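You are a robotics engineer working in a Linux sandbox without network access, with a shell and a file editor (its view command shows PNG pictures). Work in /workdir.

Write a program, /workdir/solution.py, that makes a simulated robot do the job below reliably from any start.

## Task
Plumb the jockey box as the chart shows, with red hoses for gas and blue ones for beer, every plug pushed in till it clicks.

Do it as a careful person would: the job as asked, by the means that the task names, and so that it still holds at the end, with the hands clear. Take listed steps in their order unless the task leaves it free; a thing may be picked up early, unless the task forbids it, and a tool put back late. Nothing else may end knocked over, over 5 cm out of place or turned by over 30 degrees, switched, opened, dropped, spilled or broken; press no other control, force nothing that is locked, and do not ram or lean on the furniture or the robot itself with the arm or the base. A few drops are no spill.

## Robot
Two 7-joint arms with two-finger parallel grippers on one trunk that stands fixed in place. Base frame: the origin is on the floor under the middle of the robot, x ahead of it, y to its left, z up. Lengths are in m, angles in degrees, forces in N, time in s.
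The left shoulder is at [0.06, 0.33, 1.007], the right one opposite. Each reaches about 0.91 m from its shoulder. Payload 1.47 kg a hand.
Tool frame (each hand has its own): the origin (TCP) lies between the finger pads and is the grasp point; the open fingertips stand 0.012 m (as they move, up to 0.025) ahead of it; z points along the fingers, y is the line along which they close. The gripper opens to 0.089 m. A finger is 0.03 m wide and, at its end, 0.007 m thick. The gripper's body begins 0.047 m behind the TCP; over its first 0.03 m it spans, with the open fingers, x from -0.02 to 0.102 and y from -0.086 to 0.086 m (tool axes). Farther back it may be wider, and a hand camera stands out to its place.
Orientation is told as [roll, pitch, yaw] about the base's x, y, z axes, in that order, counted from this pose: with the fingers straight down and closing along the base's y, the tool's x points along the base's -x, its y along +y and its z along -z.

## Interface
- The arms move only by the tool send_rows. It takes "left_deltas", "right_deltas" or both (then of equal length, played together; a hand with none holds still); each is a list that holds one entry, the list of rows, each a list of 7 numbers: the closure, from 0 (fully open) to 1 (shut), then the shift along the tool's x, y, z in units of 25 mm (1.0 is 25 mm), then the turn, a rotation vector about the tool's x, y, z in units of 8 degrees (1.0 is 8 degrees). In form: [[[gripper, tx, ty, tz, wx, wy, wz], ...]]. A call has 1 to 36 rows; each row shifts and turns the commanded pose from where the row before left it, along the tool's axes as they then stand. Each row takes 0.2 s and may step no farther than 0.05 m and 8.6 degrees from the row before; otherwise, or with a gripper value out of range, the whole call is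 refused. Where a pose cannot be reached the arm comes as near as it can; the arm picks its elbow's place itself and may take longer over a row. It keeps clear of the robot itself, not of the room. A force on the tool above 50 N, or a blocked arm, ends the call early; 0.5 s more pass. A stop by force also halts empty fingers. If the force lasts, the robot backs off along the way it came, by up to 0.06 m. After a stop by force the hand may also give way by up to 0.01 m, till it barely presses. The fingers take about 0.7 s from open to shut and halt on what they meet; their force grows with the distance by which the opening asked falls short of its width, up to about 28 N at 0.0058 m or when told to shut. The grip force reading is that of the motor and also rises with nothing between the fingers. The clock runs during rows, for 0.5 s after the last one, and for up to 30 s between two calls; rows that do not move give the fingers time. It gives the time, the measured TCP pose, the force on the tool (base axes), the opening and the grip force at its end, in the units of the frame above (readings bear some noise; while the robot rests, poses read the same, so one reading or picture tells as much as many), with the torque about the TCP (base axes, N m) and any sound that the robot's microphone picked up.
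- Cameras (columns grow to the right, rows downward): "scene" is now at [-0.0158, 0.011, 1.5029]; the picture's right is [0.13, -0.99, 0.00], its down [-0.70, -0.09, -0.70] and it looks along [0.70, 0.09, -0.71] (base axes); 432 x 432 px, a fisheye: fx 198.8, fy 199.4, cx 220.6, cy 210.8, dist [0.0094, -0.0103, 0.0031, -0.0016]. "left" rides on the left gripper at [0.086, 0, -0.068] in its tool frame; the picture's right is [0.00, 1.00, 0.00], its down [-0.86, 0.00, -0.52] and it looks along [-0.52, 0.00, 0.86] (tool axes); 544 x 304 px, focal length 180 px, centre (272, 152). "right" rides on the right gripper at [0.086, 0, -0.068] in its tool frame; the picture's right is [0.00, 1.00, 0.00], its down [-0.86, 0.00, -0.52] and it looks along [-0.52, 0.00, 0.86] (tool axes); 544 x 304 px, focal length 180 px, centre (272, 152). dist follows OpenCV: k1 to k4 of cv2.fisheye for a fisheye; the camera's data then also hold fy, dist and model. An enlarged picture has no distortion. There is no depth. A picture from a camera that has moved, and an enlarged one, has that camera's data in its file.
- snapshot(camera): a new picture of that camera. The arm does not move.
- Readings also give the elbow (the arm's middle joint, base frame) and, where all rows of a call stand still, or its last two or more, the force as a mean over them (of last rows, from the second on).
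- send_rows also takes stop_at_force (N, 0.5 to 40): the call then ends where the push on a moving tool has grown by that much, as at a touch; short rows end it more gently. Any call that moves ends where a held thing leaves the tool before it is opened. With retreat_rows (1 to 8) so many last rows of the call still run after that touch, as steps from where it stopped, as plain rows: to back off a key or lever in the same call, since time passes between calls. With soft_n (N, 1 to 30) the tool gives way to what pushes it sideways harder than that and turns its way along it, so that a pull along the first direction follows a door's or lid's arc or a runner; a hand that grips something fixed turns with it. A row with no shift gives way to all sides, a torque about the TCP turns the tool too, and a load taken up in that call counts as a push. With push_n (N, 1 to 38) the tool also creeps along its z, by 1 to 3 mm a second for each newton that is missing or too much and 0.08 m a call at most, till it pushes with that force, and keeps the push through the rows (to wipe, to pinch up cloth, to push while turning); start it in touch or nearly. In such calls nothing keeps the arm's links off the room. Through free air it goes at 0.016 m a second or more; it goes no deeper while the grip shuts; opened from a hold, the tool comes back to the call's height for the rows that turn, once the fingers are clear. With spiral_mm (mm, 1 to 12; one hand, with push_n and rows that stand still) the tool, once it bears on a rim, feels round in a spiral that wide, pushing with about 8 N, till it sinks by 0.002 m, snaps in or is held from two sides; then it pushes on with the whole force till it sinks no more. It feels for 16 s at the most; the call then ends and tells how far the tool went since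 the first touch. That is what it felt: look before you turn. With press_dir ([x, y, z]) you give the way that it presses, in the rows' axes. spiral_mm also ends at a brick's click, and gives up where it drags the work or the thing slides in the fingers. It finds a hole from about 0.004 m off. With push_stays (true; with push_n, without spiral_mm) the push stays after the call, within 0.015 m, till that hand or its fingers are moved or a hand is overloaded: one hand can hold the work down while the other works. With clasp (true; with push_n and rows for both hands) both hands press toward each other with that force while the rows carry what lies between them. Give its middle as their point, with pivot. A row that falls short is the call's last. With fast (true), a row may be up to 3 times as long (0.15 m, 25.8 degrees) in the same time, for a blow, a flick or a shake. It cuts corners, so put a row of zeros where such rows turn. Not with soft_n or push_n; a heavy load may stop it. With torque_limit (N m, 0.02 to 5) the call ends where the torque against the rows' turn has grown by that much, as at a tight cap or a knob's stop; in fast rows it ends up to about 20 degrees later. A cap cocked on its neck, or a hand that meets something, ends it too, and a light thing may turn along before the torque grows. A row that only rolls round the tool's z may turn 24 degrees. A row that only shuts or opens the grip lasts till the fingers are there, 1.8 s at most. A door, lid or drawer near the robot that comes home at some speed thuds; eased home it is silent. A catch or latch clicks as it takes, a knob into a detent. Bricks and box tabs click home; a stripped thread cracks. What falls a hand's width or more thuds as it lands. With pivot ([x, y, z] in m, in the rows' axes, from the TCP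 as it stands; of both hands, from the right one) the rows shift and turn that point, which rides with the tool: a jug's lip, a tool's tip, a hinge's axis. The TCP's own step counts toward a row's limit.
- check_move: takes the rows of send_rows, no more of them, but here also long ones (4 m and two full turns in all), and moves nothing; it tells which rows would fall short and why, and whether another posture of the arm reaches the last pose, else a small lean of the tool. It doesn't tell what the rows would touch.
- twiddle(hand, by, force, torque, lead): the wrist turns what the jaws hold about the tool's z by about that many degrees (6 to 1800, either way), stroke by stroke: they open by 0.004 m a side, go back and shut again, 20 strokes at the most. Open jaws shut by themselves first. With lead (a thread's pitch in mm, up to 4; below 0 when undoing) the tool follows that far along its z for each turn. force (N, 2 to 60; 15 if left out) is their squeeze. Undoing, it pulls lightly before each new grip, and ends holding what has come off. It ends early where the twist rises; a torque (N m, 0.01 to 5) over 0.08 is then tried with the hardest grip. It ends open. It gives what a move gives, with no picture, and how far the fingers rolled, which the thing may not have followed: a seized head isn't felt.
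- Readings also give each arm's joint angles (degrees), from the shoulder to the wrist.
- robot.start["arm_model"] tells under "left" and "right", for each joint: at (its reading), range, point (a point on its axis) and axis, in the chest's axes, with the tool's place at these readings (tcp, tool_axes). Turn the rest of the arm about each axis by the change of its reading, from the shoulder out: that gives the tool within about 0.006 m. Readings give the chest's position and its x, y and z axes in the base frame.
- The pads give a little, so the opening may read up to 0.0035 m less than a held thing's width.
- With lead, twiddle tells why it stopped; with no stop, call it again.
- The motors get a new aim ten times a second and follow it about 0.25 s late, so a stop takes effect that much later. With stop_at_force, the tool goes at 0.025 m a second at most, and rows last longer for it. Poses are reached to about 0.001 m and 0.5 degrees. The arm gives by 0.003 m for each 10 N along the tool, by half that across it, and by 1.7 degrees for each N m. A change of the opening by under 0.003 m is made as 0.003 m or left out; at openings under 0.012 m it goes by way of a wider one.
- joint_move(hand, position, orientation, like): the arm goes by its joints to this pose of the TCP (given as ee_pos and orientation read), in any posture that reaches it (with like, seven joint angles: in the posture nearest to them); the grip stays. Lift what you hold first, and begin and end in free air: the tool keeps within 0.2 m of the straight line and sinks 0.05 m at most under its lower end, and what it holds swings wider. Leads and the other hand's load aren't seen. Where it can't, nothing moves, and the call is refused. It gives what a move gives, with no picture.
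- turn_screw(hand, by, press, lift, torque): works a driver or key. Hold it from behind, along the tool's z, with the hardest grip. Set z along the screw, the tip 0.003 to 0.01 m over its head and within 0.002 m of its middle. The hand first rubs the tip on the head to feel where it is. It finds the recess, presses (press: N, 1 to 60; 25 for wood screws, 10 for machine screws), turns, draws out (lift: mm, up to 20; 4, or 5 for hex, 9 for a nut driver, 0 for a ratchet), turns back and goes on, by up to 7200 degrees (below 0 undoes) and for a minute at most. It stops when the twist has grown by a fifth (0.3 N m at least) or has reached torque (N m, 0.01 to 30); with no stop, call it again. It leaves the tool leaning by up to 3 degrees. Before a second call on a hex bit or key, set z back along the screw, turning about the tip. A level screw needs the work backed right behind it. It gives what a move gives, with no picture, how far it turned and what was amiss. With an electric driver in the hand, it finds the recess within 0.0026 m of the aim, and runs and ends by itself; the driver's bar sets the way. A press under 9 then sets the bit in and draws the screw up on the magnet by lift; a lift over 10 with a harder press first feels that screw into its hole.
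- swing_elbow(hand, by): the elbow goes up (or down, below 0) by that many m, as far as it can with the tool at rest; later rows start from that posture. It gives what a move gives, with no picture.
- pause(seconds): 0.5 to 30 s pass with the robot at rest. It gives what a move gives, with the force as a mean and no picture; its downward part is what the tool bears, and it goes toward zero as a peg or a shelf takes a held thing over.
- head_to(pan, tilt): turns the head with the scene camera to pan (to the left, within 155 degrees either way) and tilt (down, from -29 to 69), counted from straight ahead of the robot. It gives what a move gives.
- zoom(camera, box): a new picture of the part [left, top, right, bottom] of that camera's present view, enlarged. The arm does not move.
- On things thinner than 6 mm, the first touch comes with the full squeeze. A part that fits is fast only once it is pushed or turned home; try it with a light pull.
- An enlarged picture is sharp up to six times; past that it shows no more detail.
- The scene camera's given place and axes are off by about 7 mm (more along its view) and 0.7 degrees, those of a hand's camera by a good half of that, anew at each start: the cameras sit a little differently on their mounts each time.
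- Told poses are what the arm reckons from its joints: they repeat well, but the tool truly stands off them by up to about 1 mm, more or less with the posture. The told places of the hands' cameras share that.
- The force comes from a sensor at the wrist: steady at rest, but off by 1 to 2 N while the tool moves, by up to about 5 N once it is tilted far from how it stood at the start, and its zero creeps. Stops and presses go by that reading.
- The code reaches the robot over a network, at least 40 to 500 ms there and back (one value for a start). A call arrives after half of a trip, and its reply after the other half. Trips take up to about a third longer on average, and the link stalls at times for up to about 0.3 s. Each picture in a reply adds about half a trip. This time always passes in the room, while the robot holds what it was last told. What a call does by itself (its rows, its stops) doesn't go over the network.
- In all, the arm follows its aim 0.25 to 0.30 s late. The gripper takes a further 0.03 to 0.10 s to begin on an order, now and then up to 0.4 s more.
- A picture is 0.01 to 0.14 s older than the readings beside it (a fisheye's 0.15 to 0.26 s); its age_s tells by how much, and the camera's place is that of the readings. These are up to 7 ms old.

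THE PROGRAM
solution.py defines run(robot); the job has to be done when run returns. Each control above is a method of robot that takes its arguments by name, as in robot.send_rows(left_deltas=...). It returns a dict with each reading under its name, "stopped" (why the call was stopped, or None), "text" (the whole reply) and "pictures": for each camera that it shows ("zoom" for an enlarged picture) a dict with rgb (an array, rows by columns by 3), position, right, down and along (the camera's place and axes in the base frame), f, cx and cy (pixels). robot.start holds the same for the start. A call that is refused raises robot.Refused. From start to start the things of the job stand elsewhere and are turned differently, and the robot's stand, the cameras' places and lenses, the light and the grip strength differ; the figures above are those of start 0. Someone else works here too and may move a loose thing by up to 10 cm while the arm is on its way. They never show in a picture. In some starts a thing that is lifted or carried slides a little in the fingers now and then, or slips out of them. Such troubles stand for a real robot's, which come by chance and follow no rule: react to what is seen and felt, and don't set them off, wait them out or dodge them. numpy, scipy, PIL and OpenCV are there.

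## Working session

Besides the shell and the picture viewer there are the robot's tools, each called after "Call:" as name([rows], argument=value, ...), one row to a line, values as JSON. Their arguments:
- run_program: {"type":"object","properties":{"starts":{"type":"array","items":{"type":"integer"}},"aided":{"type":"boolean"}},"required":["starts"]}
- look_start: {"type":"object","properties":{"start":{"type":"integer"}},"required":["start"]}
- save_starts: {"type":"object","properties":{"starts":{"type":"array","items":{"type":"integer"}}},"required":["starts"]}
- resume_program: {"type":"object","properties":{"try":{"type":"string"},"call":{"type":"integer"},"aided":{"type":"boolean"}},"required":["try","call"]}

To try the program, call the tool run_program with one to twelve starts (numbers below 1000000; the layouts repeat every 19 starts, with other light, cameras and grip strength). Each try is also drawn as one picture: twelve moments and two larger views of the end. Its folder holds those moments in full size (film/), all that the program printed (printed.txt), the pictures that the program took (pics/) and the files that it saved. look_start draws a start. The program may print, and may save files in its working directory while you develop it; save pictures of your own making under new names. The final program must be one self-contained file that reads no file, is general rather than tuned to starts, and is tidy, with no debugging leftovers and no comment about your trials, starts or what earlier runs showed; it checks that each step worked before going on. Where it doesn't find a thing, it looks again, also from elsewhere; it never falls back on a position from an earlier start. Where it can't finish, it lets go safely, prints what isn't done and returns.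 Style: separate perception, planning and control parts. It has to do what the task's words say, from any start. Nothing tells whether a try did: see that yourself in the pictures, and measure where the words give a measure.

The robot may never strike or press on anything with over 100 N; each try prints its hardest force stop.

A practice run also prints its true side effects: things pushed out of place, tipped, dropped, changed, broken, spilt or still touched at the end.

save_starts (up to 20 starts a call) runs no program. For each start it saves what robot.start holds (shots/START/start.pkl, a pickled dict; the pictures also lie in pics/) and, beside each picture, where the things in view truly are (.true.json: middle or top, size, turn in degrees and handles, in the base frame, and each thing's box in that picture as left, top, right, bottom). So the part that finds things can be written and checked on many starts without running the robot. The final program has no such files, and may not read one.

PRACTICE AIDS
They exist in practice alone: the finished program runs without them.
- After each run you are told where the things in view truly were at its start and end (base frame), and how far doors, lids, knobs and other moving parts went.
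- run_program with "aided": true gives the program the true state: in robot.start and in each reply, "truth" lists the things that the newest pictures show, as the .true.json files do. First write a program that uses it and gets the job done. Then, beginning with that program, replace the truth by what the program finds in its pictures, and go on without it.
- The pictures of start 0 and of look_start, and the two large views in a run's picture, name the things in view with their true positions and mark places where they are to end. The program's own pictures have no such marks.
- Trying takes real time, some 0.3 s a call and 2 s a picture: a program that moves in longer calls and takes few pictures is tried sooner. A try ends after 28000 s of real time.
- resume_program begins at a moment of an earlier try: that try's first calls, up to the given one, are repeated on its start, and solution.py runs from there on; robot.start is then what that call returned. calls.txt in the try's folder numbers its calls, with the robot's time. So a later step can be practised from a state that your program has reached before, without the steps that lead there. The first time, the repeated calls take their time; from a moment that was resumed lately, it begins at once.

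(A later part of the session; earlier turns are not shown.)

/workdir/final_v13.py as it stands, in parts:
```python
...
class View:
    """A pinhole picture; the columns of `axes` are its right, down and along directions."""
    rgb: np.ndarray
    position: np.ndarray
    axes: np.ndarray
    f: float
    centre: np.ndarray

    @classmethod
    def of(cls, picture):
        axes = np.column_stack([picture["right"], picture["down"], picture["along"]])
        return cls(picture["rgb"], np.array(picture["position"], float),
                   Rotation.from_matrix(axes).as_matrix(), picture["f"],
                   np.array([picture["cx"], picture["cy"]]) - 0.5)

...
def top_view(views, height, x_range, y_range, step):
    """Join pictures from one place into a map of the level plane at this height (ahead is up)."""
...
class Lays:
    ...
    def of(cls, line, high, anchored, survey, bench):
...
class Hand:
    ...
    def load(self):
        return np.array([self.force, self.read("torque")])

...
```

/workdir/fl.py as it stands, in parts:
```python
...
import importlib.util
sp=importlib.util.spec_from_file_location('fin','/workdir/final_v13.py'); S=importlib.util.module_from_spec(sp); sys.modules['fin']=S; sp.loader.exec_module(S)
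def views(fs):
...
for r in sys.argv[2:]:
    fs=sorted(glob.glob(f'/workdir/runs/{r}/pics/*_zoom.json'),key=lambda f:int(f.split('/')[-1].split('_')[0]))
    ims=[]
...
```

View /workdir/v/fa.png

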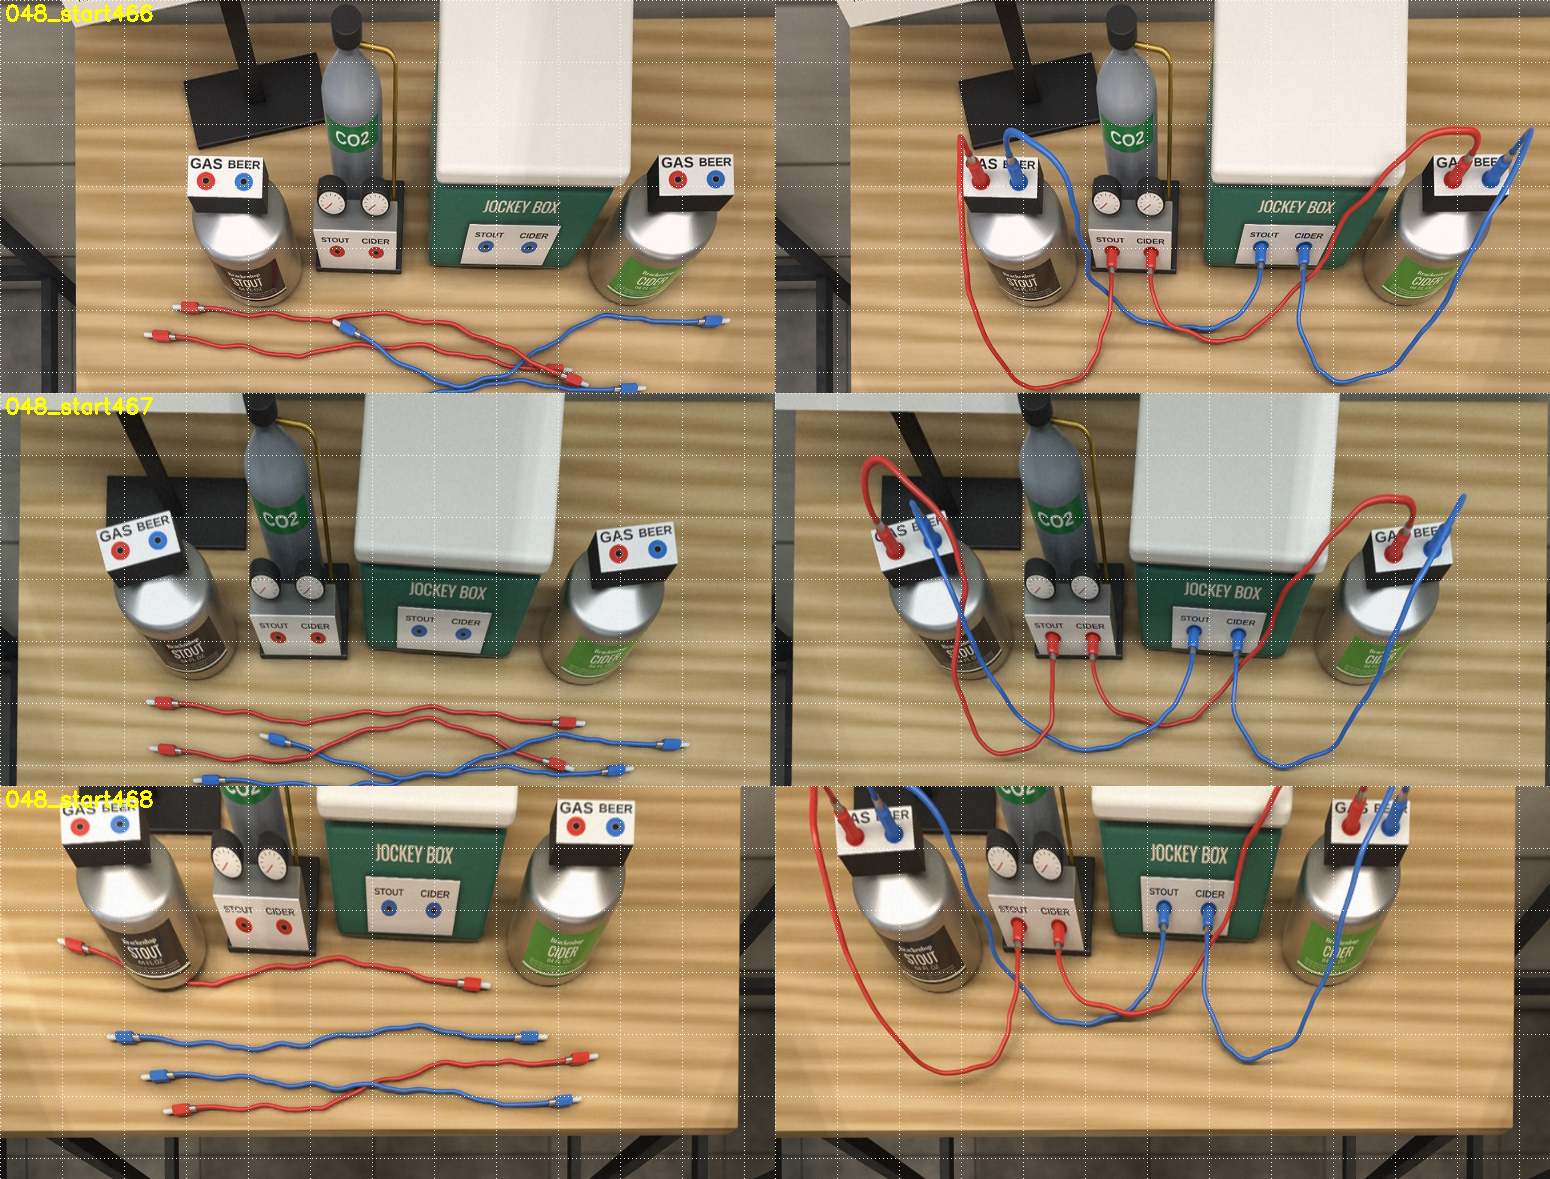

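View /workdir/v/fb.png

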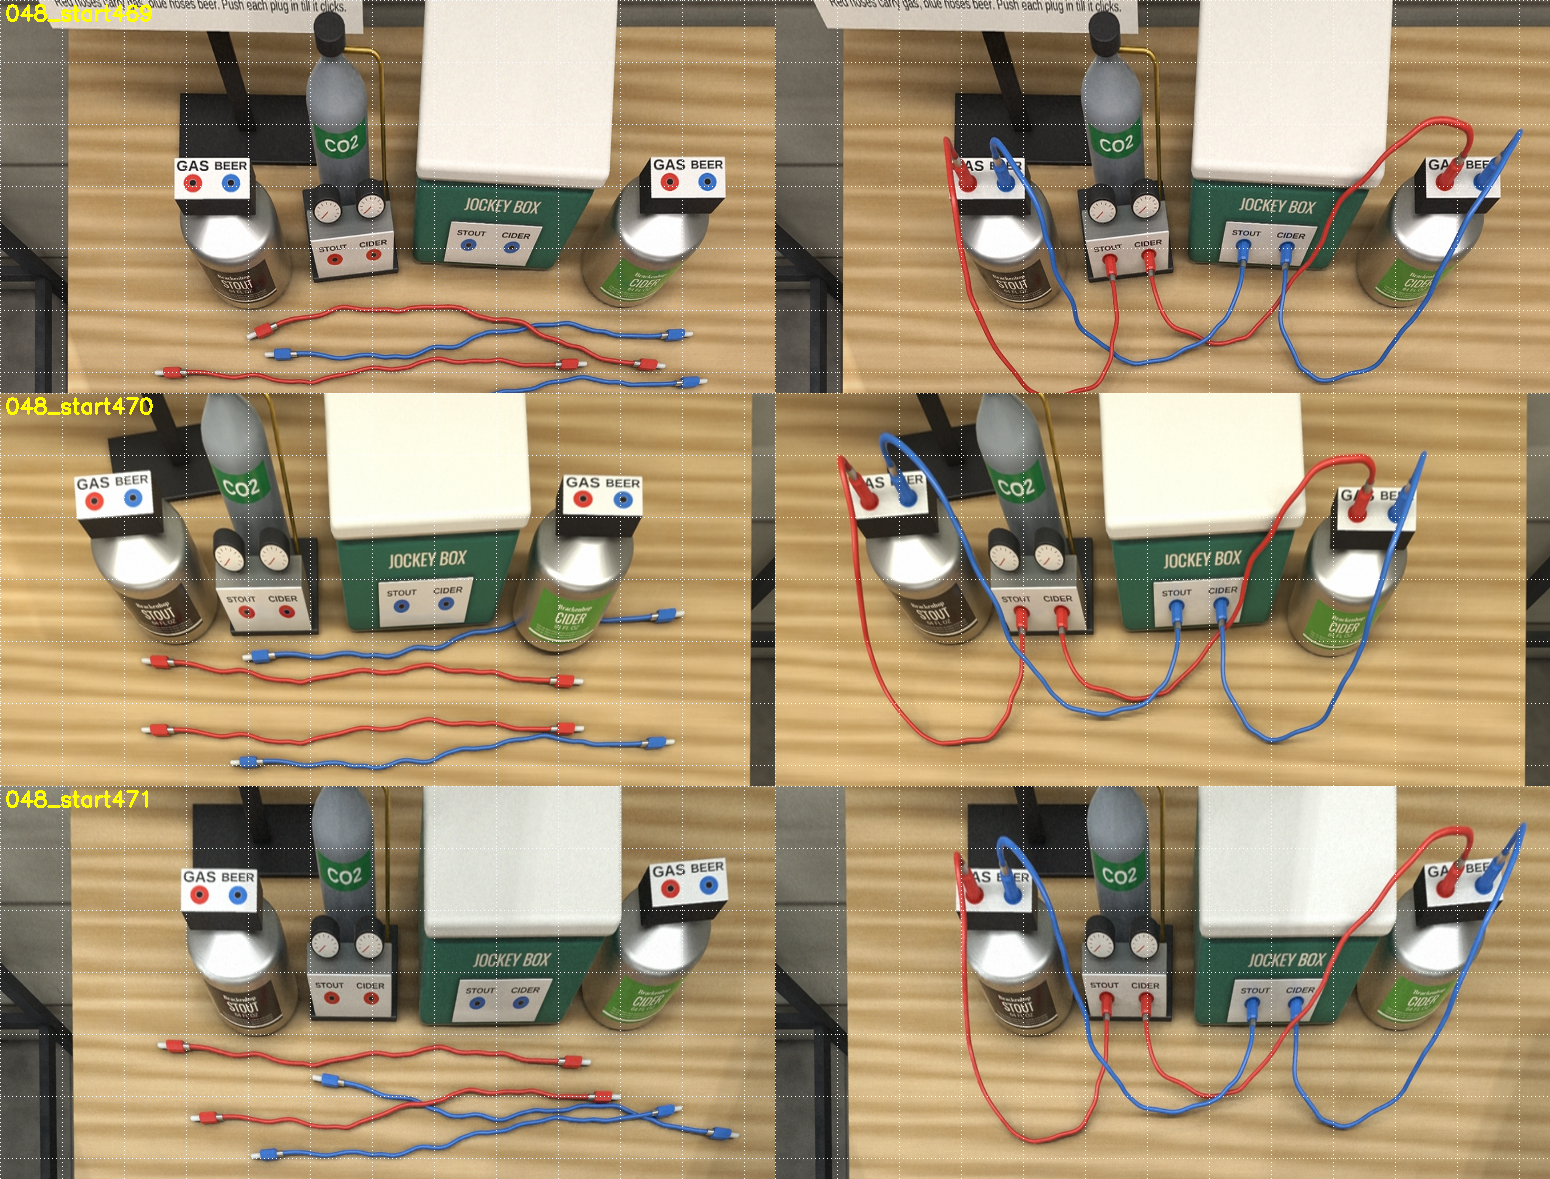

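View /workdir/v/fc.png

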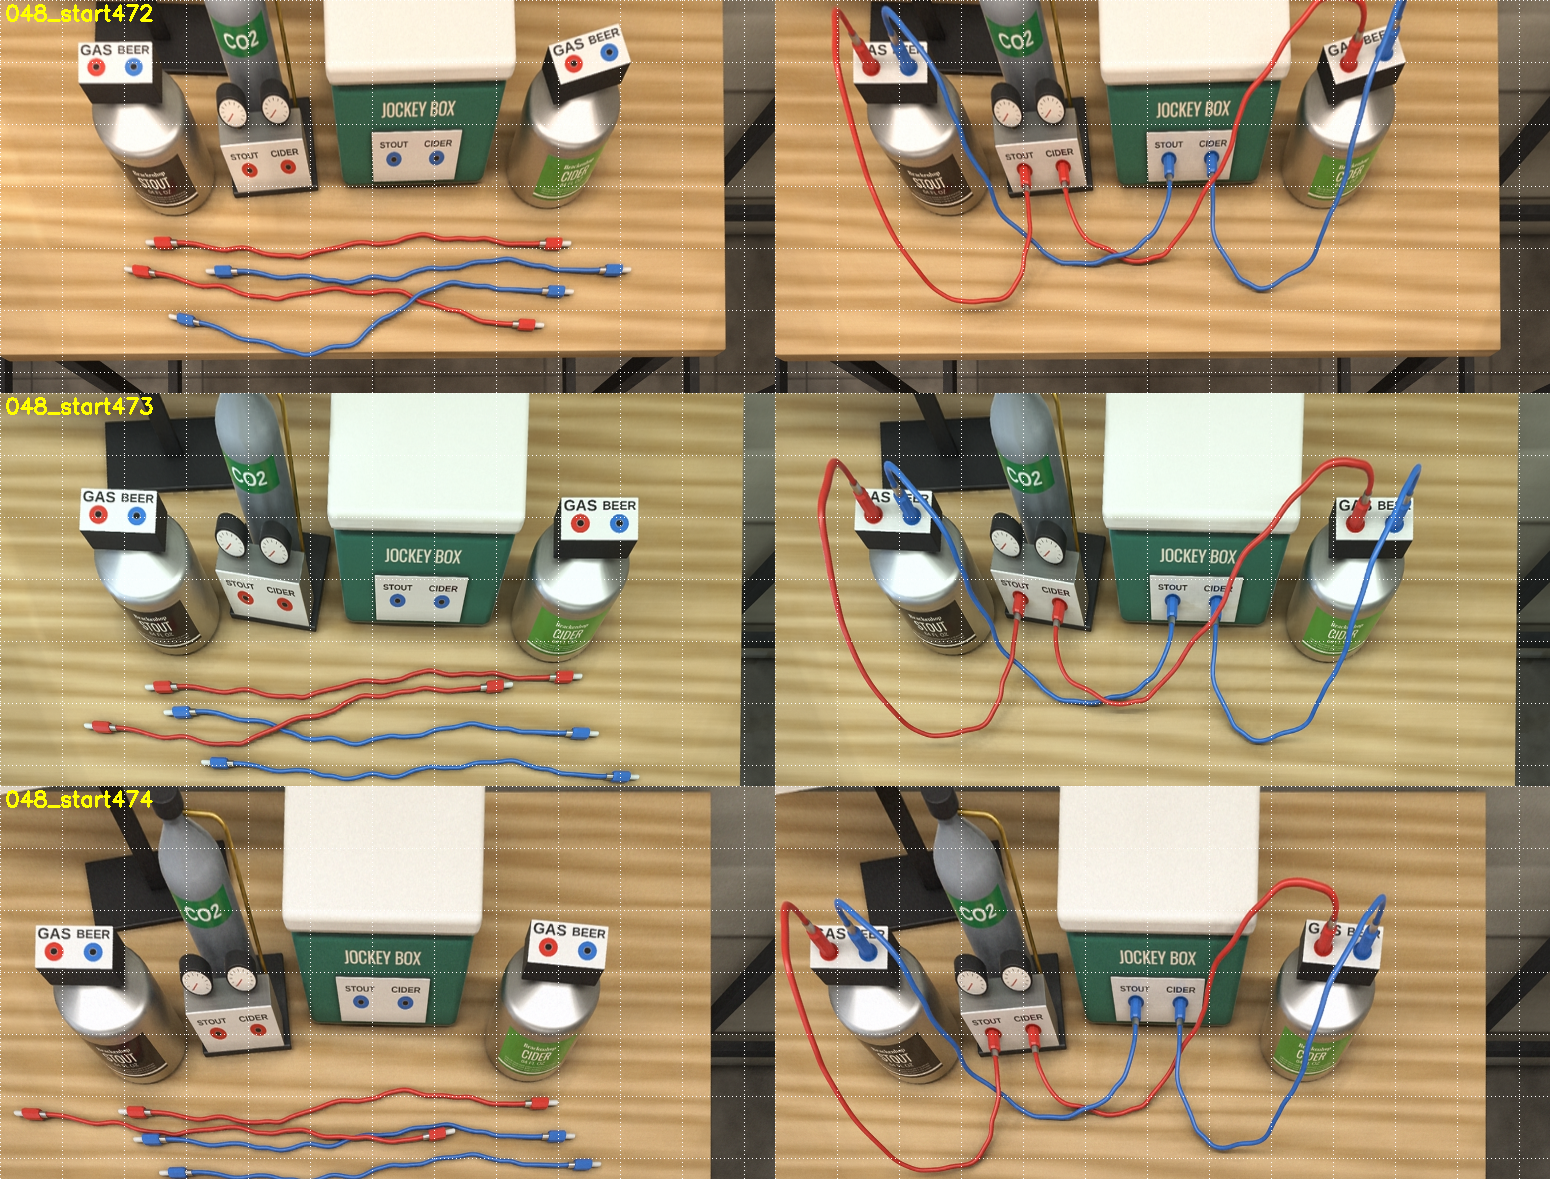

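```bash
cd /workdir && head -5 runs/048_start467/calls.txt | cut -c1-300; grep -c . runs/048_start467/calls.txt; cat > fs.py <<'E'
# all top views of a run
import sys,glob,json,numpy as np,cv2
from PIL import Image
import importlib.util
sp=importlib.util.spec_from_file_location('fin','/workdir/final_v13.py'); S=importlib.util.module_from_spec(sp); sys.modules['fin']=S; sp.loader.exec_module(S)
r=sys.argv[1]
fs=sorted(glob.glob(f'/workdir/runs/{r}/pics/*_zoom.json'),key=lambda f:int(f.split('/')[-1].split('_')[0]))
sc=[f for f in fs if json.load(open(f))['position'][2]>1.4]
ims=[]
for k in range(0,len(sc)-9,10):
    vs=[]
    for f in sc[k:k+10]:
        d=json.load(open(f)); d['rgb']=np.array(Image.open(f[:-5]+'.png').convert('RGB')); vs.append(S.View.of(d))
    t=S.top_view(vs,0.75,(0.1,0.75),(-0.68,0.68),0.0026).rgb.copy()
    cv2.putText(t,f'{k//10} '+sc[k].split('/')[-1][:4],(5,20),0,0.6,(255,255,0),2); ims.append(t)
a,b=(int(x) for x in sys.argv[2:4]) if len(sys.argv)>2 else (0,99)
print(len(ims)); ims=ims[a:b]
while len(ims)%3: ims.append(ims[0]*0)
Image.fromarray(np.vstack([np.hstack(ims[i:i+3]) for i in range(0,len(ims),3)])).save('/workdir/v/fs.png')
E
python fs.py 048_start467
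```

```text
1 2.3 s joint_move
2 4.7 s joint_move
3 6.0 s head_to
4 7.0 s pause
5 7.1 s zoom
1269
26
```

View /workdir/v/fs.png

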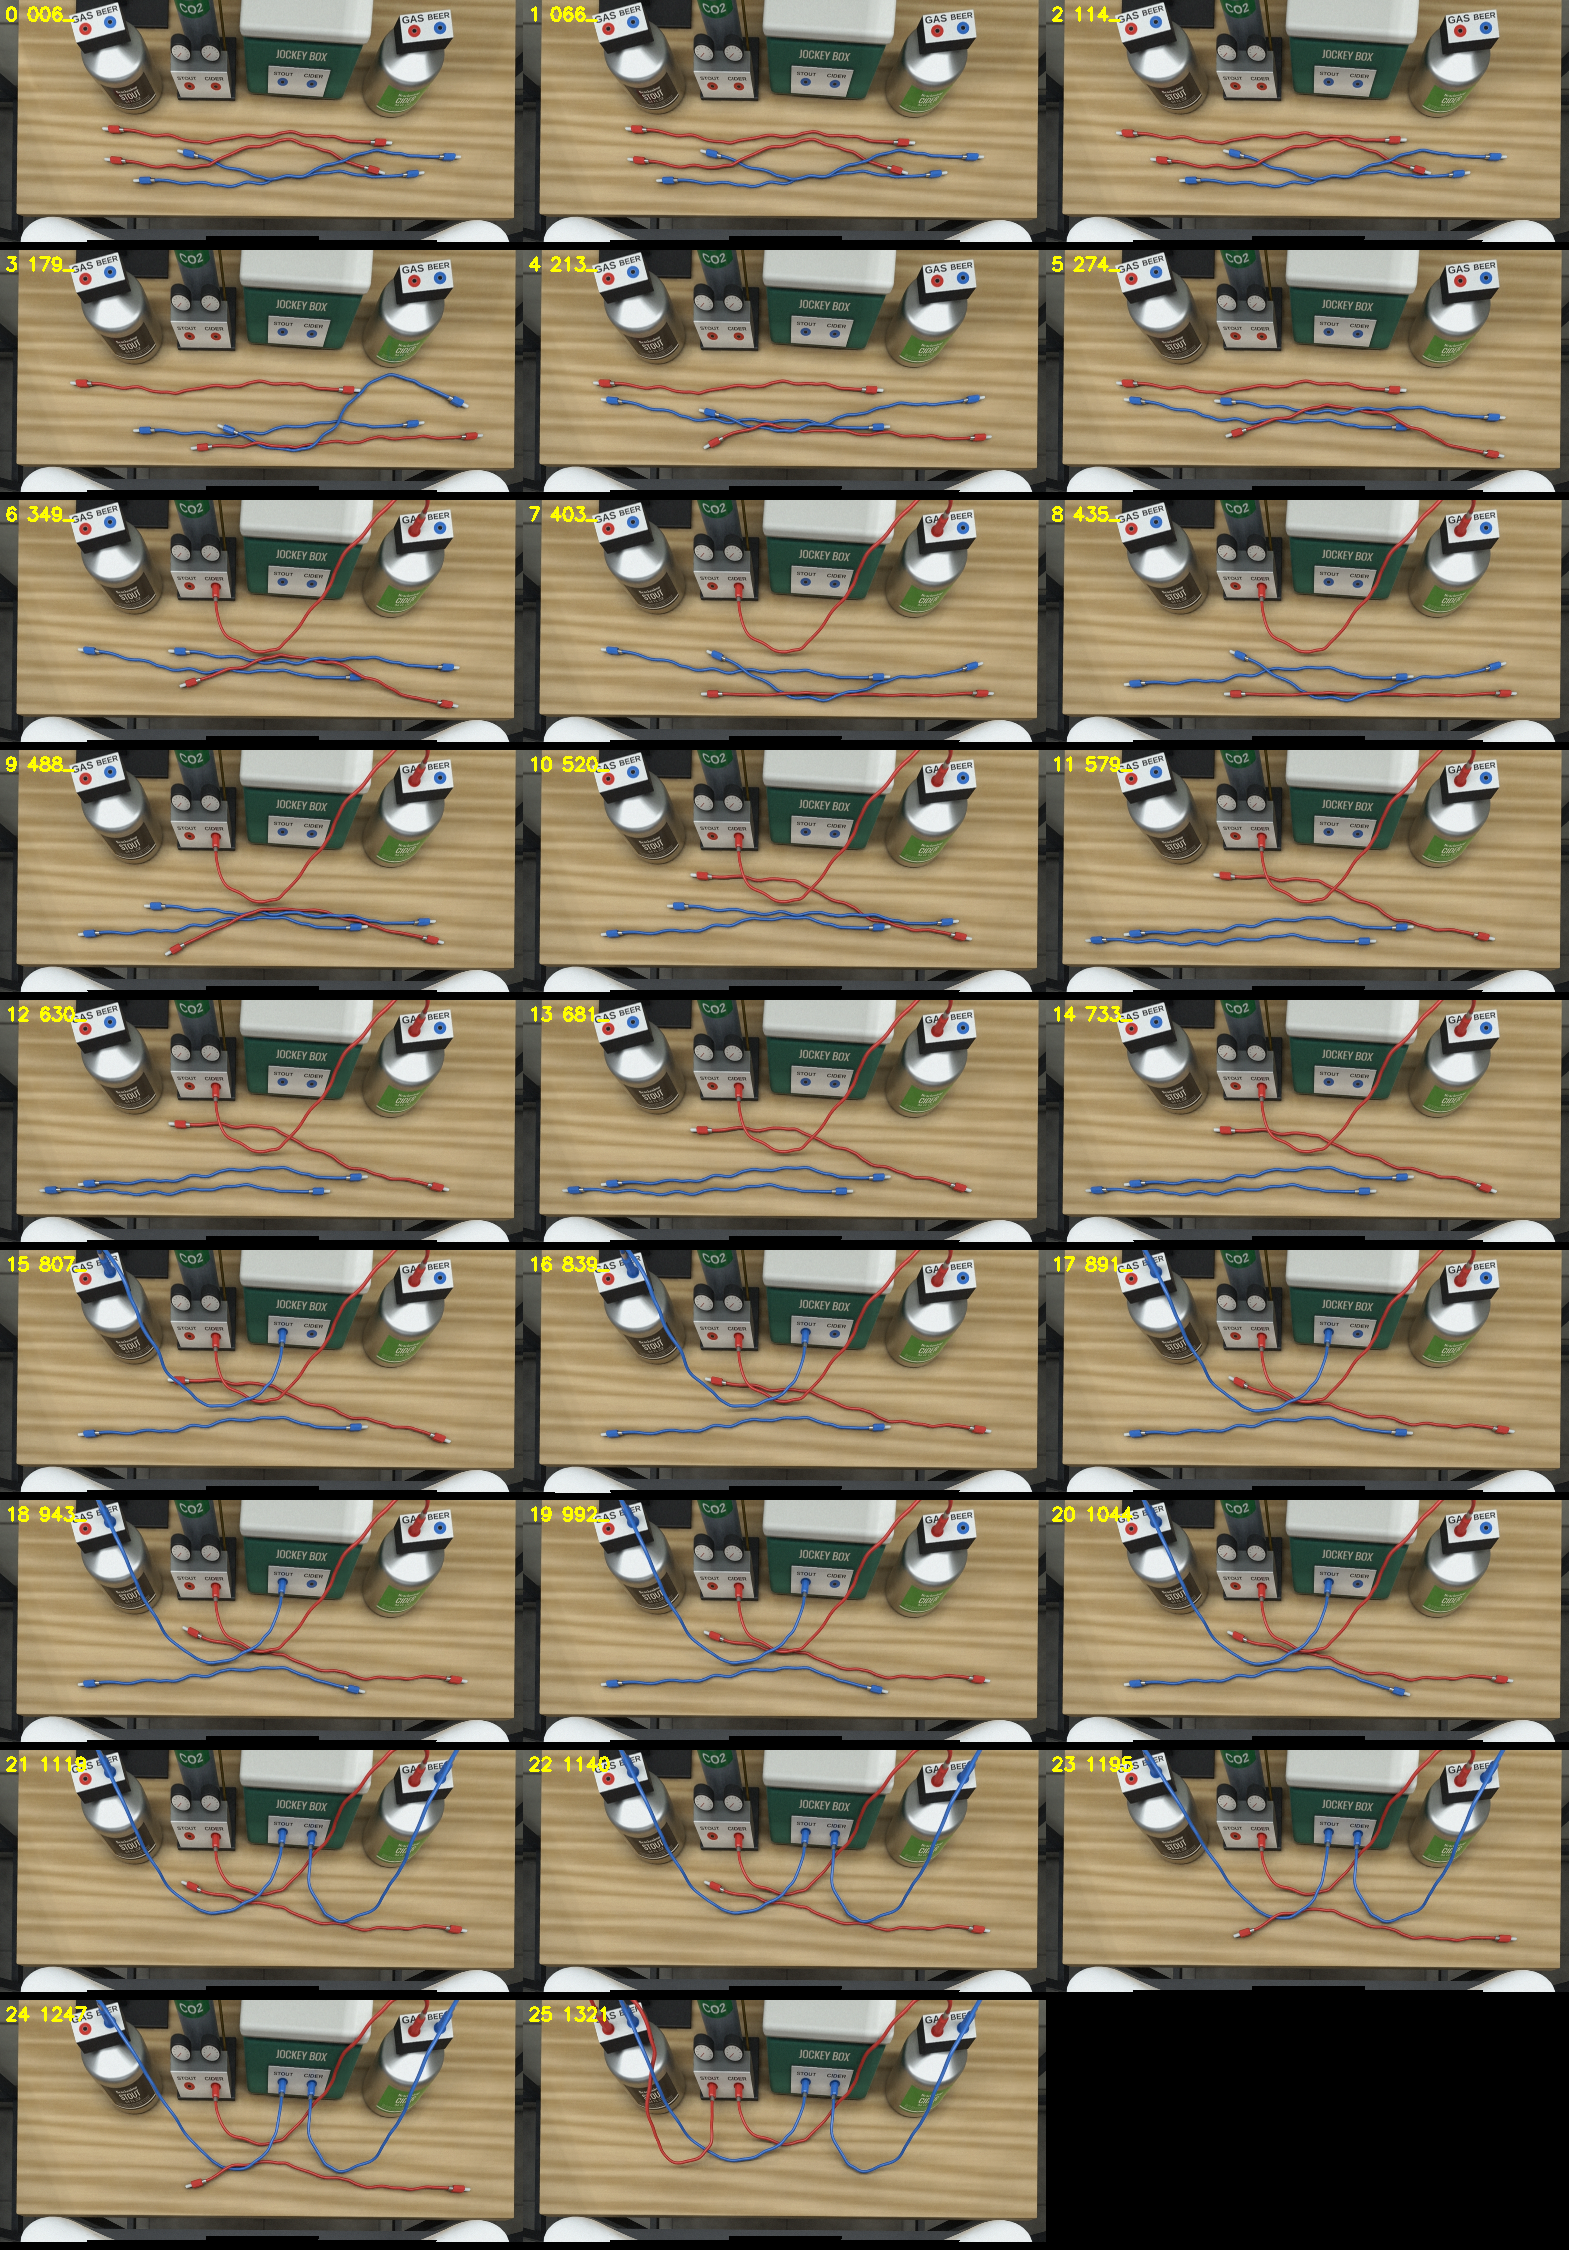

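Call:
run_program(starts=[475,476,477,478,479,480,481,485,486,487,489,490])

```text
start 475: the program ran to its end; ended at 1737 s after 629 calls; force stops 0; side effects: none; picture: runs/049_start475/film.png
truly, at the start (base frame, m): blue hose middle [0.47, 0.097, 0.744]; blue hose plug middle [0.468, 0.443, 0.748], turned 178.0 degrees; blue hose plug middle [0.469, -0.248, 0.748], turned 176.0 degrees; red hose middle [0.511, 0.103, 0.744]; red hose plug middle [0.518, 0.448, 0.748], turned 176.0 degrees; red hose plug middle [0.505, -0.243, 0.748], turned 177.0 degrees; blue hose middle [0.579, 0.021, 0.744]; blue hose plug middle [0.562, 0.367, 0.748], turned 176.0 degrees; blue hose plug middle [0.595, -0.324, 0.748], turned 127.0 degrees; red hose middle [0.6, 0.141, 0.744]; red hose plug middle [0.581, 0.486, 0.748], turned 166.0 degrees; red hose plug middle [0.617, -0.204, 0.748], turned 129.0 degrees
truly, at the end (base frame, m): blue hose middle [0.586, -0.15, 0.863]; blue hose plug middle [0.679, -0.02, 0.8], turned -110.0 degrees; blue hose plug middle [0.722, -0.26, 0.917], turned -120.0 degrees; red hose middle [0.568, 0.344, 0.89]; red hose plug middle [0.696, 0.277, 0.792], turned 52.0 degrees; red hose plug middle [0.718, 0.443, 0.917], turned 121.0 degrees; blue hose middle [0.585, 0.246, 0.847]; blue hose plug middle [0.714, 0.392, 0.917], turned -60.0 degrees; blue hose plug middle [0.679, 0.05, 0.8], turned -153.0 degrees; red hose middle [0.65, 0.0, 0.839]; red hose plug middle [0.692, 0.213, 0.792], turned 39.0 degrees; red hose plug middle [0.72, -0.208, 0.917], turned -120.0 degrees
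All four hoses are plugged in, each plug with a click.

start 476: the program ran to its end; ended at 1778 s after 658 calls; force stops 0; side effects: none; picture: runs/049_start476/film.png
truly, at the start (base frame, m): blue hose middle [0.447, -0.043, 0.744]; blue hose plug middle [0.499, 0.298, 0.748], turned -174.0 degrees; blue hose plug middle [0.393, -0.384, 0.748], turned -172.0 degrees; red hose middle [0.457, 0.243, 0.744]; red hose plug middle [0.532, 0.582, 0.748], turned 152.0 degrees; red hose plug middle [0.392, -0.098, 0.748], turned 167.0 degrees; blue hose middle [0.365, 0.047, 0.744]; blue hose plug middle [0.419, 0.388, 0.748], turned 169.0 degrees; blue hose plug middle [0.308, -0.294, 0.748], turned 167.0 degrees; red hose middle [0.473, 0.157, 0.746]; red hose plug middle [0.447, 0.497, 0.748], turned -35.0 degrees; red hose plug middle [0.471, -0.182, 0.748], turned 174.0 degrees; twin gas regulator middle [0.63, 0.25, 0.873], turned -94.0 degrees; small cider keg middle [0.576, -0.23, 0.823], turned -88.0 degrees
truly, at the end (base frame, m): blue hose middle [0.445, -0.152, 0.862]; blue hose plug middle [0.549, -0.028, 0.8], turned -59.0 degrees; blue hose plug middle [0.577, -0.255, 0.917], turned -120.0 degrees; red hose middle [0.511, 0.007, 0.831]; red hose plug middle [0.538, 0.224, 0.792], turned 85.0 degrees; red hose plug middle [0.575, -0.203, 0.917], turned -121.0 degrees; blue hose middle [0.49, 0.236, 0.833]; blue hose plug middle [0.555, 0.4, 0.917], turned -59.0 degrees; blue hose plug middle [0.547, 0.042, 0.8], turned -130.0 degrees; red hose middle [0.414, 0.402, 0.858]; red hose plug middle [0.55, 0.452, 0.917], turned -60.0 degrees; red hose plug middle [0.542, 0.288, 0.792], turned -94.0 degrees
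the plug has slipped in the fingers; trying again
All four hoses are plugged in, each plug with a click.

start 477: the program ran to its end; ended at 1222 s after 431 calls; force stops 0; side effects: none; picture: runs/049_start477/film.png
truly, at the start (base frame, m): blue hose middle [0.357, -0.087, 0.744]; blue hose plug middle [0.347, 0.259, 0.748], turned 180.0 degrees; blue hose plug middle [0.365, -0.432, 0.748], turned 177.0 degrees; red hose middle [0.396, 0.034, 0.744]; red hose plug middle [0.369, 0.379, 0.748], turned -178.0 degrees; red hose plug middle [0.424, -0.31, 0.748], turned -178.0 degrees; blue hose middle [0.496, -0.144, 0.746]; blue hose plug middle [0.518, 0.194, 0.748], turned -91.0 degrees; blue hose plug middle [0.497, -0.482, 0.748], turned -155.0 degrees; red hose middle [0.478, 0.038, 0.746]; red hose plug middle [0.475, 0.383, 0.748], turned -166.0 degrees; red hose plug middle [0.491, -0.307, 0.748], turned -154.0 degrees; small stout keg middle [0.615, 0.28, 0.823], turned -90.0 degrees; twin gas regulator middle [0.677, 0.102, 0.873], turned -82.0 degrees
truly, at the end (base frame, m): blue hose middle [0.479, -0.29, 0.861]; blue hose plug middle [0.557, -0.162, 0.8], turned 85.0 degrees; blue hose plug middle [0.628, -0.389, 0.917], turned -120.0 degrees; red hose middle [0.469, 0.235, 0.859]; red hose plug middle [0.615, 0.306, 0.917], turned -60.0 degrees; red hose plug middle [0.583, 0.121, 0.792], turned 148.0 degrees; blue hose middle [0.505, 0.099, 0.838]; blue hose plug middle [0.615, 0.254, 0.917], turned -60.0 degrees; blue hose plug middle [0.559, -0.093, 0.8], turned -148.0 degrees; red hose middle [0.54, -0.151, 0.85]; red hose plug middle [0.591, 0.058, 0.792], turned -80.0 degrees; red hose plug middle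 [0.623, -0.337, 0.917], turned -120.0 degrees
All four hoses are plugged in, each plug with a click.

start 478: the program ran to its end; ended at 1429 s after 552 calls; force stops 0; side effects: none; picture: runs/049_start478/film.png
truly, at the start (base frame, m): blue hose middle [0.45, -0.151, 0.746]; blue hose plug middle [0.383, 0.187, 0.748], turned -166.0 degrees; blue hose plug middle [0.518, -0.488, 0.748], turned 10.0 degrees; red hose middle [0.48, -0.036, 0.749]; red hose plug middle [0.523, 0.29, 0.749], turned -113.0 degrees; red hose plug middle [0.54, -0.37, 0.748], turned -149.0 degrees; blue hose middle [0.466, 0.008, 0.744]; blue hose plug middle [0.463, 0.354, 0.748], turned -173.0 degrees; blue hose plug middle [0.467, -0.337, 0.748], turned -172.0 degrees; red hose middle [0.505, 0.041, 0.744]; red hose plug middle [0.508, 0.381, 0.748], turned 167.0 degrees; red hose plug middle [0.516, -0.301, 0.749], turned 6.0 degrees; twin gas regulator middle [0.682, 0.149, 0.873], turned -90.0 degrees
truly, at the end (base frame, m): blue hose middle [0.533, -0.247, 0.877]; blue hose plug middle [0.596, -0.11, 0.8], turned 83.0 degrees; blue hose plug middle [0.615, -0.351, 0.917], turned 15.0 degrees; red hose middle [0.509, 0.308, 0.851]; red hose plug middle [0.664, 0.348, 0.917], turned -60.0 degrees; red hose plug middle [0.592, 0.181, 0.792], turned -133.0 degrees; blue hose middle [0.59, 0.045, 0.854]; blue hose plug middle [0.656, 0.297, 0.917], turned -60.0 degrees; blue hose plug middle [0.601, -0.041, 0.8], turned 83.0 degrees; red hose middle [0.557, -0.095, 0.835]; red hose plug middle [0.592, 0.117, 0.792], turned -42.0 degrees; red hose plug middle [0.615, -0.299, 0.917], turned -120.0 degrees
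All four hoses are plugged in, each plug with a click.

start 479: the program ran to its end; ended at 1541 s after 610 calls; force stops 0; side effects: none; picture: runs/049_start479/film.png
truly, at the start (base frame, m): blue hose middle [0.253, -0.181, 0.744]; blue hose plug middle [0.276, 0.153, 0.748], turned 142.0 degrees; blue hose plug middle [0.275, -0.52, 0.748], turned -3.0 degrees; red hose middle [0.327, -0.075, 0.746]; red hose plug middle [0.309, 0.261, 0.748], turned 169.0 degrees; red hose plug middle [0.208, -0.376, 0.749], turned -132.0 degrees; blue hose middle [0.439, -0.229, 0.747]; blue hose plug middle [0.442, 0.11, 0.748], turned 180.0 degrees; blue hose plug middle [0.424, -0.565, 0.748], turned -17.0 degrees; red hose middle [0.405, -0.064, 0.744]; red hose plug middle [0.399, 0.281, 0.748], turned -175.0 degrees; red hose plug middle [0.415, -0.409, 0.748], turned -165.0 degrees; twin gas regulator middle [0.566, 0.055, 0.873], turned -81.0 degrees; small stout keg middle [0.515, 0.23, 0.823], turned -90.0 degrees; plumbing chart middle [0.76, 0.203, 0.943], turned -83.0 degrees; jockey box middle [0.664, -0.197, 0.874], turned -91.0 degrees
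truly, at the end (base frame, m): blue hose middle [0.415, 0.04, 0.839]; blue hose plug middle [0.515, 0.204, 0.917], turned -61.0 degrees; blue hose plug middle [0.483, -0.158, 0.8], turned 166.0 degrees; red hose middle [0.366, 0.185, 0.855]; red hose plug middle [0.515, 0.256, 0.917], turned -60.0 degrees; blue hose middle [0.407, -0.358, 0.861]; blue hose plug middle [0.48, -0.228, 0.8], turned -51.0 degrees; blue hose plug middle [0.558, -0.451, 0.917], turned -120.0 degrees; red hose middle [0.448, -0.204, 0.856]; red hose plug middle [0.481, 0.009, 0.792], turned -8.0 degrees; red hose plug middle [0.562, -0.4, 0.917], turned -120.0 degrees
All four hoses are plugged in, each plug with a click.

start 480: the program ran to its end; ended at 1424 s after 532 calls; force stops 0; side effects: none; picture: runs/049_start480/film.png
truly, at the start (base frame, m): blue hose middle [0.424, -0.164, 0.744]; blue hose plug middle [0.359, 0.172, 0.748], turned -158.0 degrees; blue hose plug middle [0.492, -0.5, 0.748], turned -162.0 degrees; red hose middle [0.441, 0.119, 0.747]; red hose plug middle [0.496, 0.457, 0.748], turned 166.0 degrees; red hose plug middle [0.353, -0.204, 0.749], turned -124.0 degrees; blue hose middle [0.504, -0.123, 0.744]; blue hose plug middle [0.459, 0.216, 0.748], turned 132.0 degrees; blue hose plug middle [0.579, -0.459, 0.748], turned 25.0 degrees; red hose middle [0.45, -0.032, 0.748]; red hose plug middle [0.483, 0.291, 0.748], turned -180.0 degrees; red hose plug middle [0.259, -0.249, 0.707], turned -140.0 degrees
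truly, at the end (base frame, m): blue hose middle [0.484, 0.143, 0.85]; blue hose plug middle [0.606, 0.314, 0.917], turned -30.0 degrees; blue hose plug middle [0.559, -0.046, 0.8], turned 130.0 degrees; red hose middle [0.542, -0.086, 0.862]; red hose plug middle [0.597, 0.124, 0.792], turned 1.0 degrees; red hose plug middle [0.648, -0.292, 0.917], turned -120.0 degrees; blue hose middle [0.499, -0.252, 0.86]; blue hose plug middle [0.561, -0.116, 0.8], turned -17.0 degrees; blue hose plug middle [0.655, -0.344, 0.917], turned -120.0 degrees; red hose middle [0.47, 0.31, 0.813]; red hose plug middle [0.606, 0.366, 0.917], turned -60.0 degrees; red hose plug middle [0.593, 0.188, 0.792], turned -144.0 degrees
All four hoses are plugged in, each plug with a click.

start 481: the program ran to its end; ended at 1691 s after 647 calls; force stops 0; side effects: none; picture: runs/049_start481/film.png
truly, at the start (base frame, m): blue hose middle [0.57, -0.147, 0.744]; blue hose plug middle [0.561, 0.199, 0.748], turned -171.0 degrees; blue hose plug middle [0.582, -0.493, 0.748], turned 8.0 degrees; red hose middle [0.434, 0.03, 0.744]; red hose plug middle [0.397, 0.373, 0.748], turned 166.0 degrees; red hose plug middle [0.449, -0.313, 0.748], turned 137.0 degrees; blue hose middle [0.488, -0.118, 0.746]; blue hose plug middle [0.509, 0.227, 0.749], turned -95.0 degrees; blue hose plug middle [0.468, -0.463, 0.748], turned 44.0 degrees; red hose middle [0.517, 0.05, 0.744]; red hose plug middle [0.47, 0.392, 0.748], turned -160.0 degrees; red hose plug middle [0.562, -0.293, 0.748], turned -164.0 degrees
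truly, at the end (base frame, m): blue hose middle [0.559, 0.146, 0.838]; blue hose plug middle [0.66, 0.302, 0.917], turned -60.0 degrees; blue hose plug middle [0.614, -0.058, 0.8], turned 165.0 degrees; red hose middle [0.506, 0.313, 0.852]; red hose plug middle [0.661, 0.354, 0.917], turned -60.0 degrees; red hose plug middle [0.591, 0.188, 0.792], turned -149.0 degrees; blue hose middle [0.524, -0.252, 0.861]; blue hose plug middle [0.615, -0.128, 0.8], turned 82.0 degrees; blue hose plug middle [0.665, -0.35, 0.917], turned -120.0 degrees; red hose middle [0.574, -0.096, 0.834]; red hose plug middle [0.592, 0.124, 0.792], turned -10.0 degrees; red hose plug middle [0.664, -0.298, 0.917], turned -120.0 degrees
All four hoses are plugged in, each plug with a click.

start 485: the program ran to its end; ended at 1639 s after 631 calls; force stops 0; side effects: none; picture: runs/049_start485/film.png
truly, at the start (base frame, m): blue hose middle [0.28, -0.073, 0.744]; blue hose plug middle [0.272, 0.273, 0.748], turned 173.0 degrees; blue hose plug middle [0.286, -0.418, 0.748], turned 150.0 degrees; red hose middle [0.359, 0.052, 0.744]; red hose plug middle [0.388, 0.395, 0.748], turned 159.0 degrees; red hose plug middle [0.321, -0.291, 0.748], turned 60.0 degrees; blue hose middle [0.36, -0.239, 0.748]; blue hose plug middle [0.397, 0.071, 0.749], turned -120.0 degrees; blue hose plug middle [0.402, -0.566, 0.748], turned -14.0 degrees; red hose middle [0.399, 0.004, 0.748]; red hose plug middle [0.437, 0.345, 0.748], turned 159.0 degrees; red hose plug middle [0.301, -0.322, 0.75], turned -106.0 degrees; twin gas regulator middle [0.578, 0.046, 0.873], turned -93.0 degrees; small stout keg middle [0.512, 0.222, 0.823], turned -92.0 degrees; small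 cider keg middle [0.507, -0.426, 0.823], turned -90.0 degrees; jockey box middle [0.669, -0.201, 0.874], turned -92.0 degrees
truly, at the end (base frame, m): blue hose middle [0.4, 0.028, 0.848]; blue hose plug middle [0.511, 0.196, 0.917], turned -30.0 degrees; blue hose plug middle [0.488, -0.16, 0.8], turned 171.0 degrees; red hose middle [0.38, 0.215, 0.814]; red hose plug middle [0.513, 0.248, 0.917], turned -61.0 degrees; red hose plug middle [0.489, 0.082, 0.792], turned -146.0 degrees; blue hose middle [0.376, -0.346, 0.863]; blue hose plug middle [0.485, -0.23, 0.8], turned -148.0 degrees; blue hose plug middle [0.507, -0.452, 0.917], turned -120.0 degrees; red hose middle [0.447, -0.195, 0.835]; red hose plug middle [0.486, 0.018, 0.792], turned -25.0 degrees; red hose plug middle [0.507, -0.4, 0.917], turned -120.0 degrees
All four hoses are plugged in, each plug with a click.

start 486: the program ran to its end; ended at 1451 s after 590 calls; force stops 0; side effects: none; picture: runs/049_start486/film.png
truly, at the start (base frame, m): blue hose middle [0.295, -0.036, 0.744]; blue hose plug middle [0.287, 0.31, 0.748], turned 165.0 degrees; blue hose plug middle [0.309, -0.382, 0.748], turned 154.0 degrees; red hose middle [0.353, 0.048, 0.746]; red hose plug middle [0.339, 0.385, 0.748], turned 160.0 degrees; red hose plug middle [0.317, -0.282, 0.748], turned 48.0 degrees; blue hose middle [0.333, -0.136, 0.748]; blue hose plug middle [0.358, 0.198, 0.748], turned 145.0 degrees; blue hose plug middle [0.353, -0.475, 0.748], turned 2.0 degrees; red hose middle [0.404, 0.047, 0.744]; red hose plug middle [0.419, 0.392, 0.748], turned 175.0 degrees; red hose plug middle [0.389, -0.299, 0.748], turned 173.0 degrees; twin gas regulator middle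 [0.578, 0.152, 0.873], turned -90.0 degrees; small stout keg middle [0.534, 0.341, 0.823], turned -74.0 degrees
truly, at the end (base frame, m): blue hose middle [0.396, -0.235, 0.861]; blue hose plug middle [0.489, -0.11, 0.8], turned -25.0 degrees; blue hose plug middle [0.533, -0.35, 0.917], turned -120.0 degrees; red hose middle [0.451, -0.103, 0.849]; red hose plug middle [0.487, 0.12, 0.792], turned -90.0 degrees; red hose plug middle [0.527, -0.299, 0.917], turned 150.0 degrees; blue hose middle [0.448, 0.157, 0.847]; blue hose plug middle [0.541, 0.316, 0.917], turned -150.0 degrees; blue hose plug middle [0.493, -0.04, 0.8], turned 86.0 degrees; red hose middle [0.382, 0.311, 0.852]; red hose plug middle [0.527, 0.366, 0.917], turned -60.0 degrees; red hose plug middle [0.488, 0.185, 0.792], turned -158.0 degrees
All four hoses are plugged in, each plug with a click.

start 487: the program ran to its end; ended at 1555 s after 588 calls; force stops 0; side effects: none; picture: runs/049_start487/film.png
truly, at the start (base frame, m): blue hose middle [0.417, 0.048, 0.746]; blue hose plug middle [0.437, 0.394, 0.748], turned -124.0 degrees; blue hose plug middle [0.392, -0.298, 0.748], turned -172.0 degrees; red hose middle [0.423, 0.016, 0.744]; red hose plug middle [0.38, 0.357, 0.748], turned -163.0 degrees; red hose plug middle [0.464, -0.325, 0.748], turned -167.0 degrees; blue hose middle [0.502, 0.105, 0.744]; blue hose plug middle [0.503, 0.451, 0.748], turned 178.0 degrees; blue hose plug middle [0.5, -0.24, 0.748], turned 175.0 degrees; red hose middle [0.617, 0.197, 0.744]; red hose plug middle [0.658, 0.534, 0.748], turned 93.0 degrees; red hose plug middle [0.589, -0.144, 0.748], turned 173.0 degrees
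truly, at the end (base frame, m): blue hose middle [0.538, -0.185, 0.862]; blue hose plug middle [0.651, -0.069, 0.8], turned -20.0 degrees; blue hose plug middle [0.662, -0.299, 0.917], turned -120.0 degrees; red hose middle [0.513, 0.352, 0.859]; red hose plug middle [0.653, 0.41, 0.917], turned -60.0 degrees; red hose plug middle [0.637, 0.232, 0.792], turned -94.0 degrees; blue hose middle [0.581, 0.193, 0.835]; blue hose plug middle [0.657, 0.358, 0.917], turned -60.0 degrees; blue hose plug middle [0.654, 0.001, 0.8], turned -157.0 degrees; red hose middle [0.606, -0.045, 0.842]; red hose plug middle [0.634, 0.168, 0.792], turned 15.0 degrees; red hose plug middle [0.663, -0.247, 0.917], turned -120.0 degrees
All four hoses are plugged in, each plug with a click.

start 489: the program ran to its end; ended at 1583 s after 614 calls; force stops 0; side effects: none; picture: runs/049_start489/film.png
truly, at the start (base frame, m): blue hose middle [0.334, -0.092, 0.744]; blue hose plug middle [0.314, 0.254, 0.748], turned -179.0 degrees; blue hose plug middle [0.35, -0.437, 0.748], turned 179.0 degrees; red hose middle [0.371, 0.06, 0.744]; red hose plug middle [0.369, 0.405, 0.748], turned 178.0 degrees; red hose plug middle [0.373, -0.286, 0.748], turned 178.0 degrees; blue hose middle [0.531, -0.109, 0.744]; blue hose plug middle [0.494, 0.235, 0.748], turned 177.0 degrees; blue hose plug middle [0.565, -0.452, 0.748], turned 9.0 degrees; red hose middle [0.469, 0.061, 0.744]; red hose plug middle [0.485, 0.406, 0.748], turned 175.0 degrees; red hose plug middle [0.454, -0.284, 0.748], turned 175.0 degrees; twin gas regulator middle [0.614, 0.211, 0.873], turned -89.0 degrees
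truly, at the end (base frame, m): blue hose middle [0.471, 0.184, 0.847]; blue hose plug middle [0.593, 0.355, 0.917], turned -21.0 degrees; blue hose plug middle [0.526, -0.005, 0.8], turned -179.0 degrees; red hose middle [0.44, 0.38, 0.819]; red hose plug middle [0.589, 0.407, 0.917], turned -60.0 degrees; red hose plug middle [0.523, 0.241, 0.792], turned -90.0 degrees; blue hose middle [0.432, -0.199, 0.862]; blue hose plug middle [0.531, -0.075, 0.8], turned 4.0 degrees; blue hose plug middle [0.57, -0.292, 0.917], turned -120.0 degrees; red hose middle [0.501, -0.042, 0.834]; red hose plug middle [0.524, 0.177, 0.792], turned 88.0 degrees; red hose plug middle [0.571, -0.24, 0.917], turned -120.0 degrees
the right hand was stopped on its way; trying again
the plug has slipped in the fingers; trying again
All four hoses are plugged in, each plug with a click.

start 490: the program ran to its end; ended at 1859 s after 633 calls; force stops 0; side effects: none; picture: runs/049_start490/film.png
truly, at the start (base frame, m): blue hose middle [0.326, -0.138, 0.745]; blue hose plug middle [0.295, 0.207, 0.748], turned 158.0 degrees; blue hose plug middle [0.368, -0.481, 0.749], turned -28.0 degrees; red hose middle [0.376, -0.032, 0.746]; red hose plug middle [0.359, 0.311, 0.748], turned -168.0 degrees; red hose plug middle [0.393, -0.375, 0.748], turned -3.0 degrees; blue hose middle [0.373, -0.239, 0.744]; blue hose plug middle [0.423, 0.1, 0.748], turned 158.0 degrees; blue hose plug middle [0.329, -0.579, 0.748], turned 175.0 degrees; red hose middle [0.467, 0.022, 0.744]; red hose plug middle [0.482, 0.367, 0.748], turned 175.0 degrees; red hose plug middle [0.453, -0.324, 0.748], turned 175.0 degrees; twin gas regulator middle [0.608, 0.056, 0.873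], turned -91.0 degrees; small cider keg middle [0.583, -0.411, 0.823], turned -85.0 degrees; jockey box middle [0.685, -0.18, 0.874], turned -90.0 degrees; small stout keg middle [0.575, 0.226, 0.823], turned -91.0 degrees
truly, at the end (base frame, m): blue hose middle [0.433, -0.346, 0.861]; blue hose plug middle [0.503, -0.216, 0.8], turned -15.0 degrees; blue hose plug middle [0.585, -0.437, 0.917], turned -120.0 degrees; red hose middle [0.473, -0.18, 0.855]; red hose plug middle [0.517, 0.025, 0.792], turned -40.0 degrees; red hose plug middle [0.58, -0.385, 0.917], turned -120.0 degrees; blue hose middle [0.456, 0.054, 0.837]; blue hose plug middle [0.574, 0.2, 0.917], turned -60.0 degrees; blue hose plug middle [0.502, -0.146, 0.8], turned 68.0 degrees; red hose middle [0.42, 0.206, 0.856]; red hose plug middle [0.575, 0.252, 0.917], turned -60.0 degrees; red hose plug middle [0.518, 0.089, 0.792], turned -128.0 degrees
All four hoses are plugged in, each plug with a click.
```

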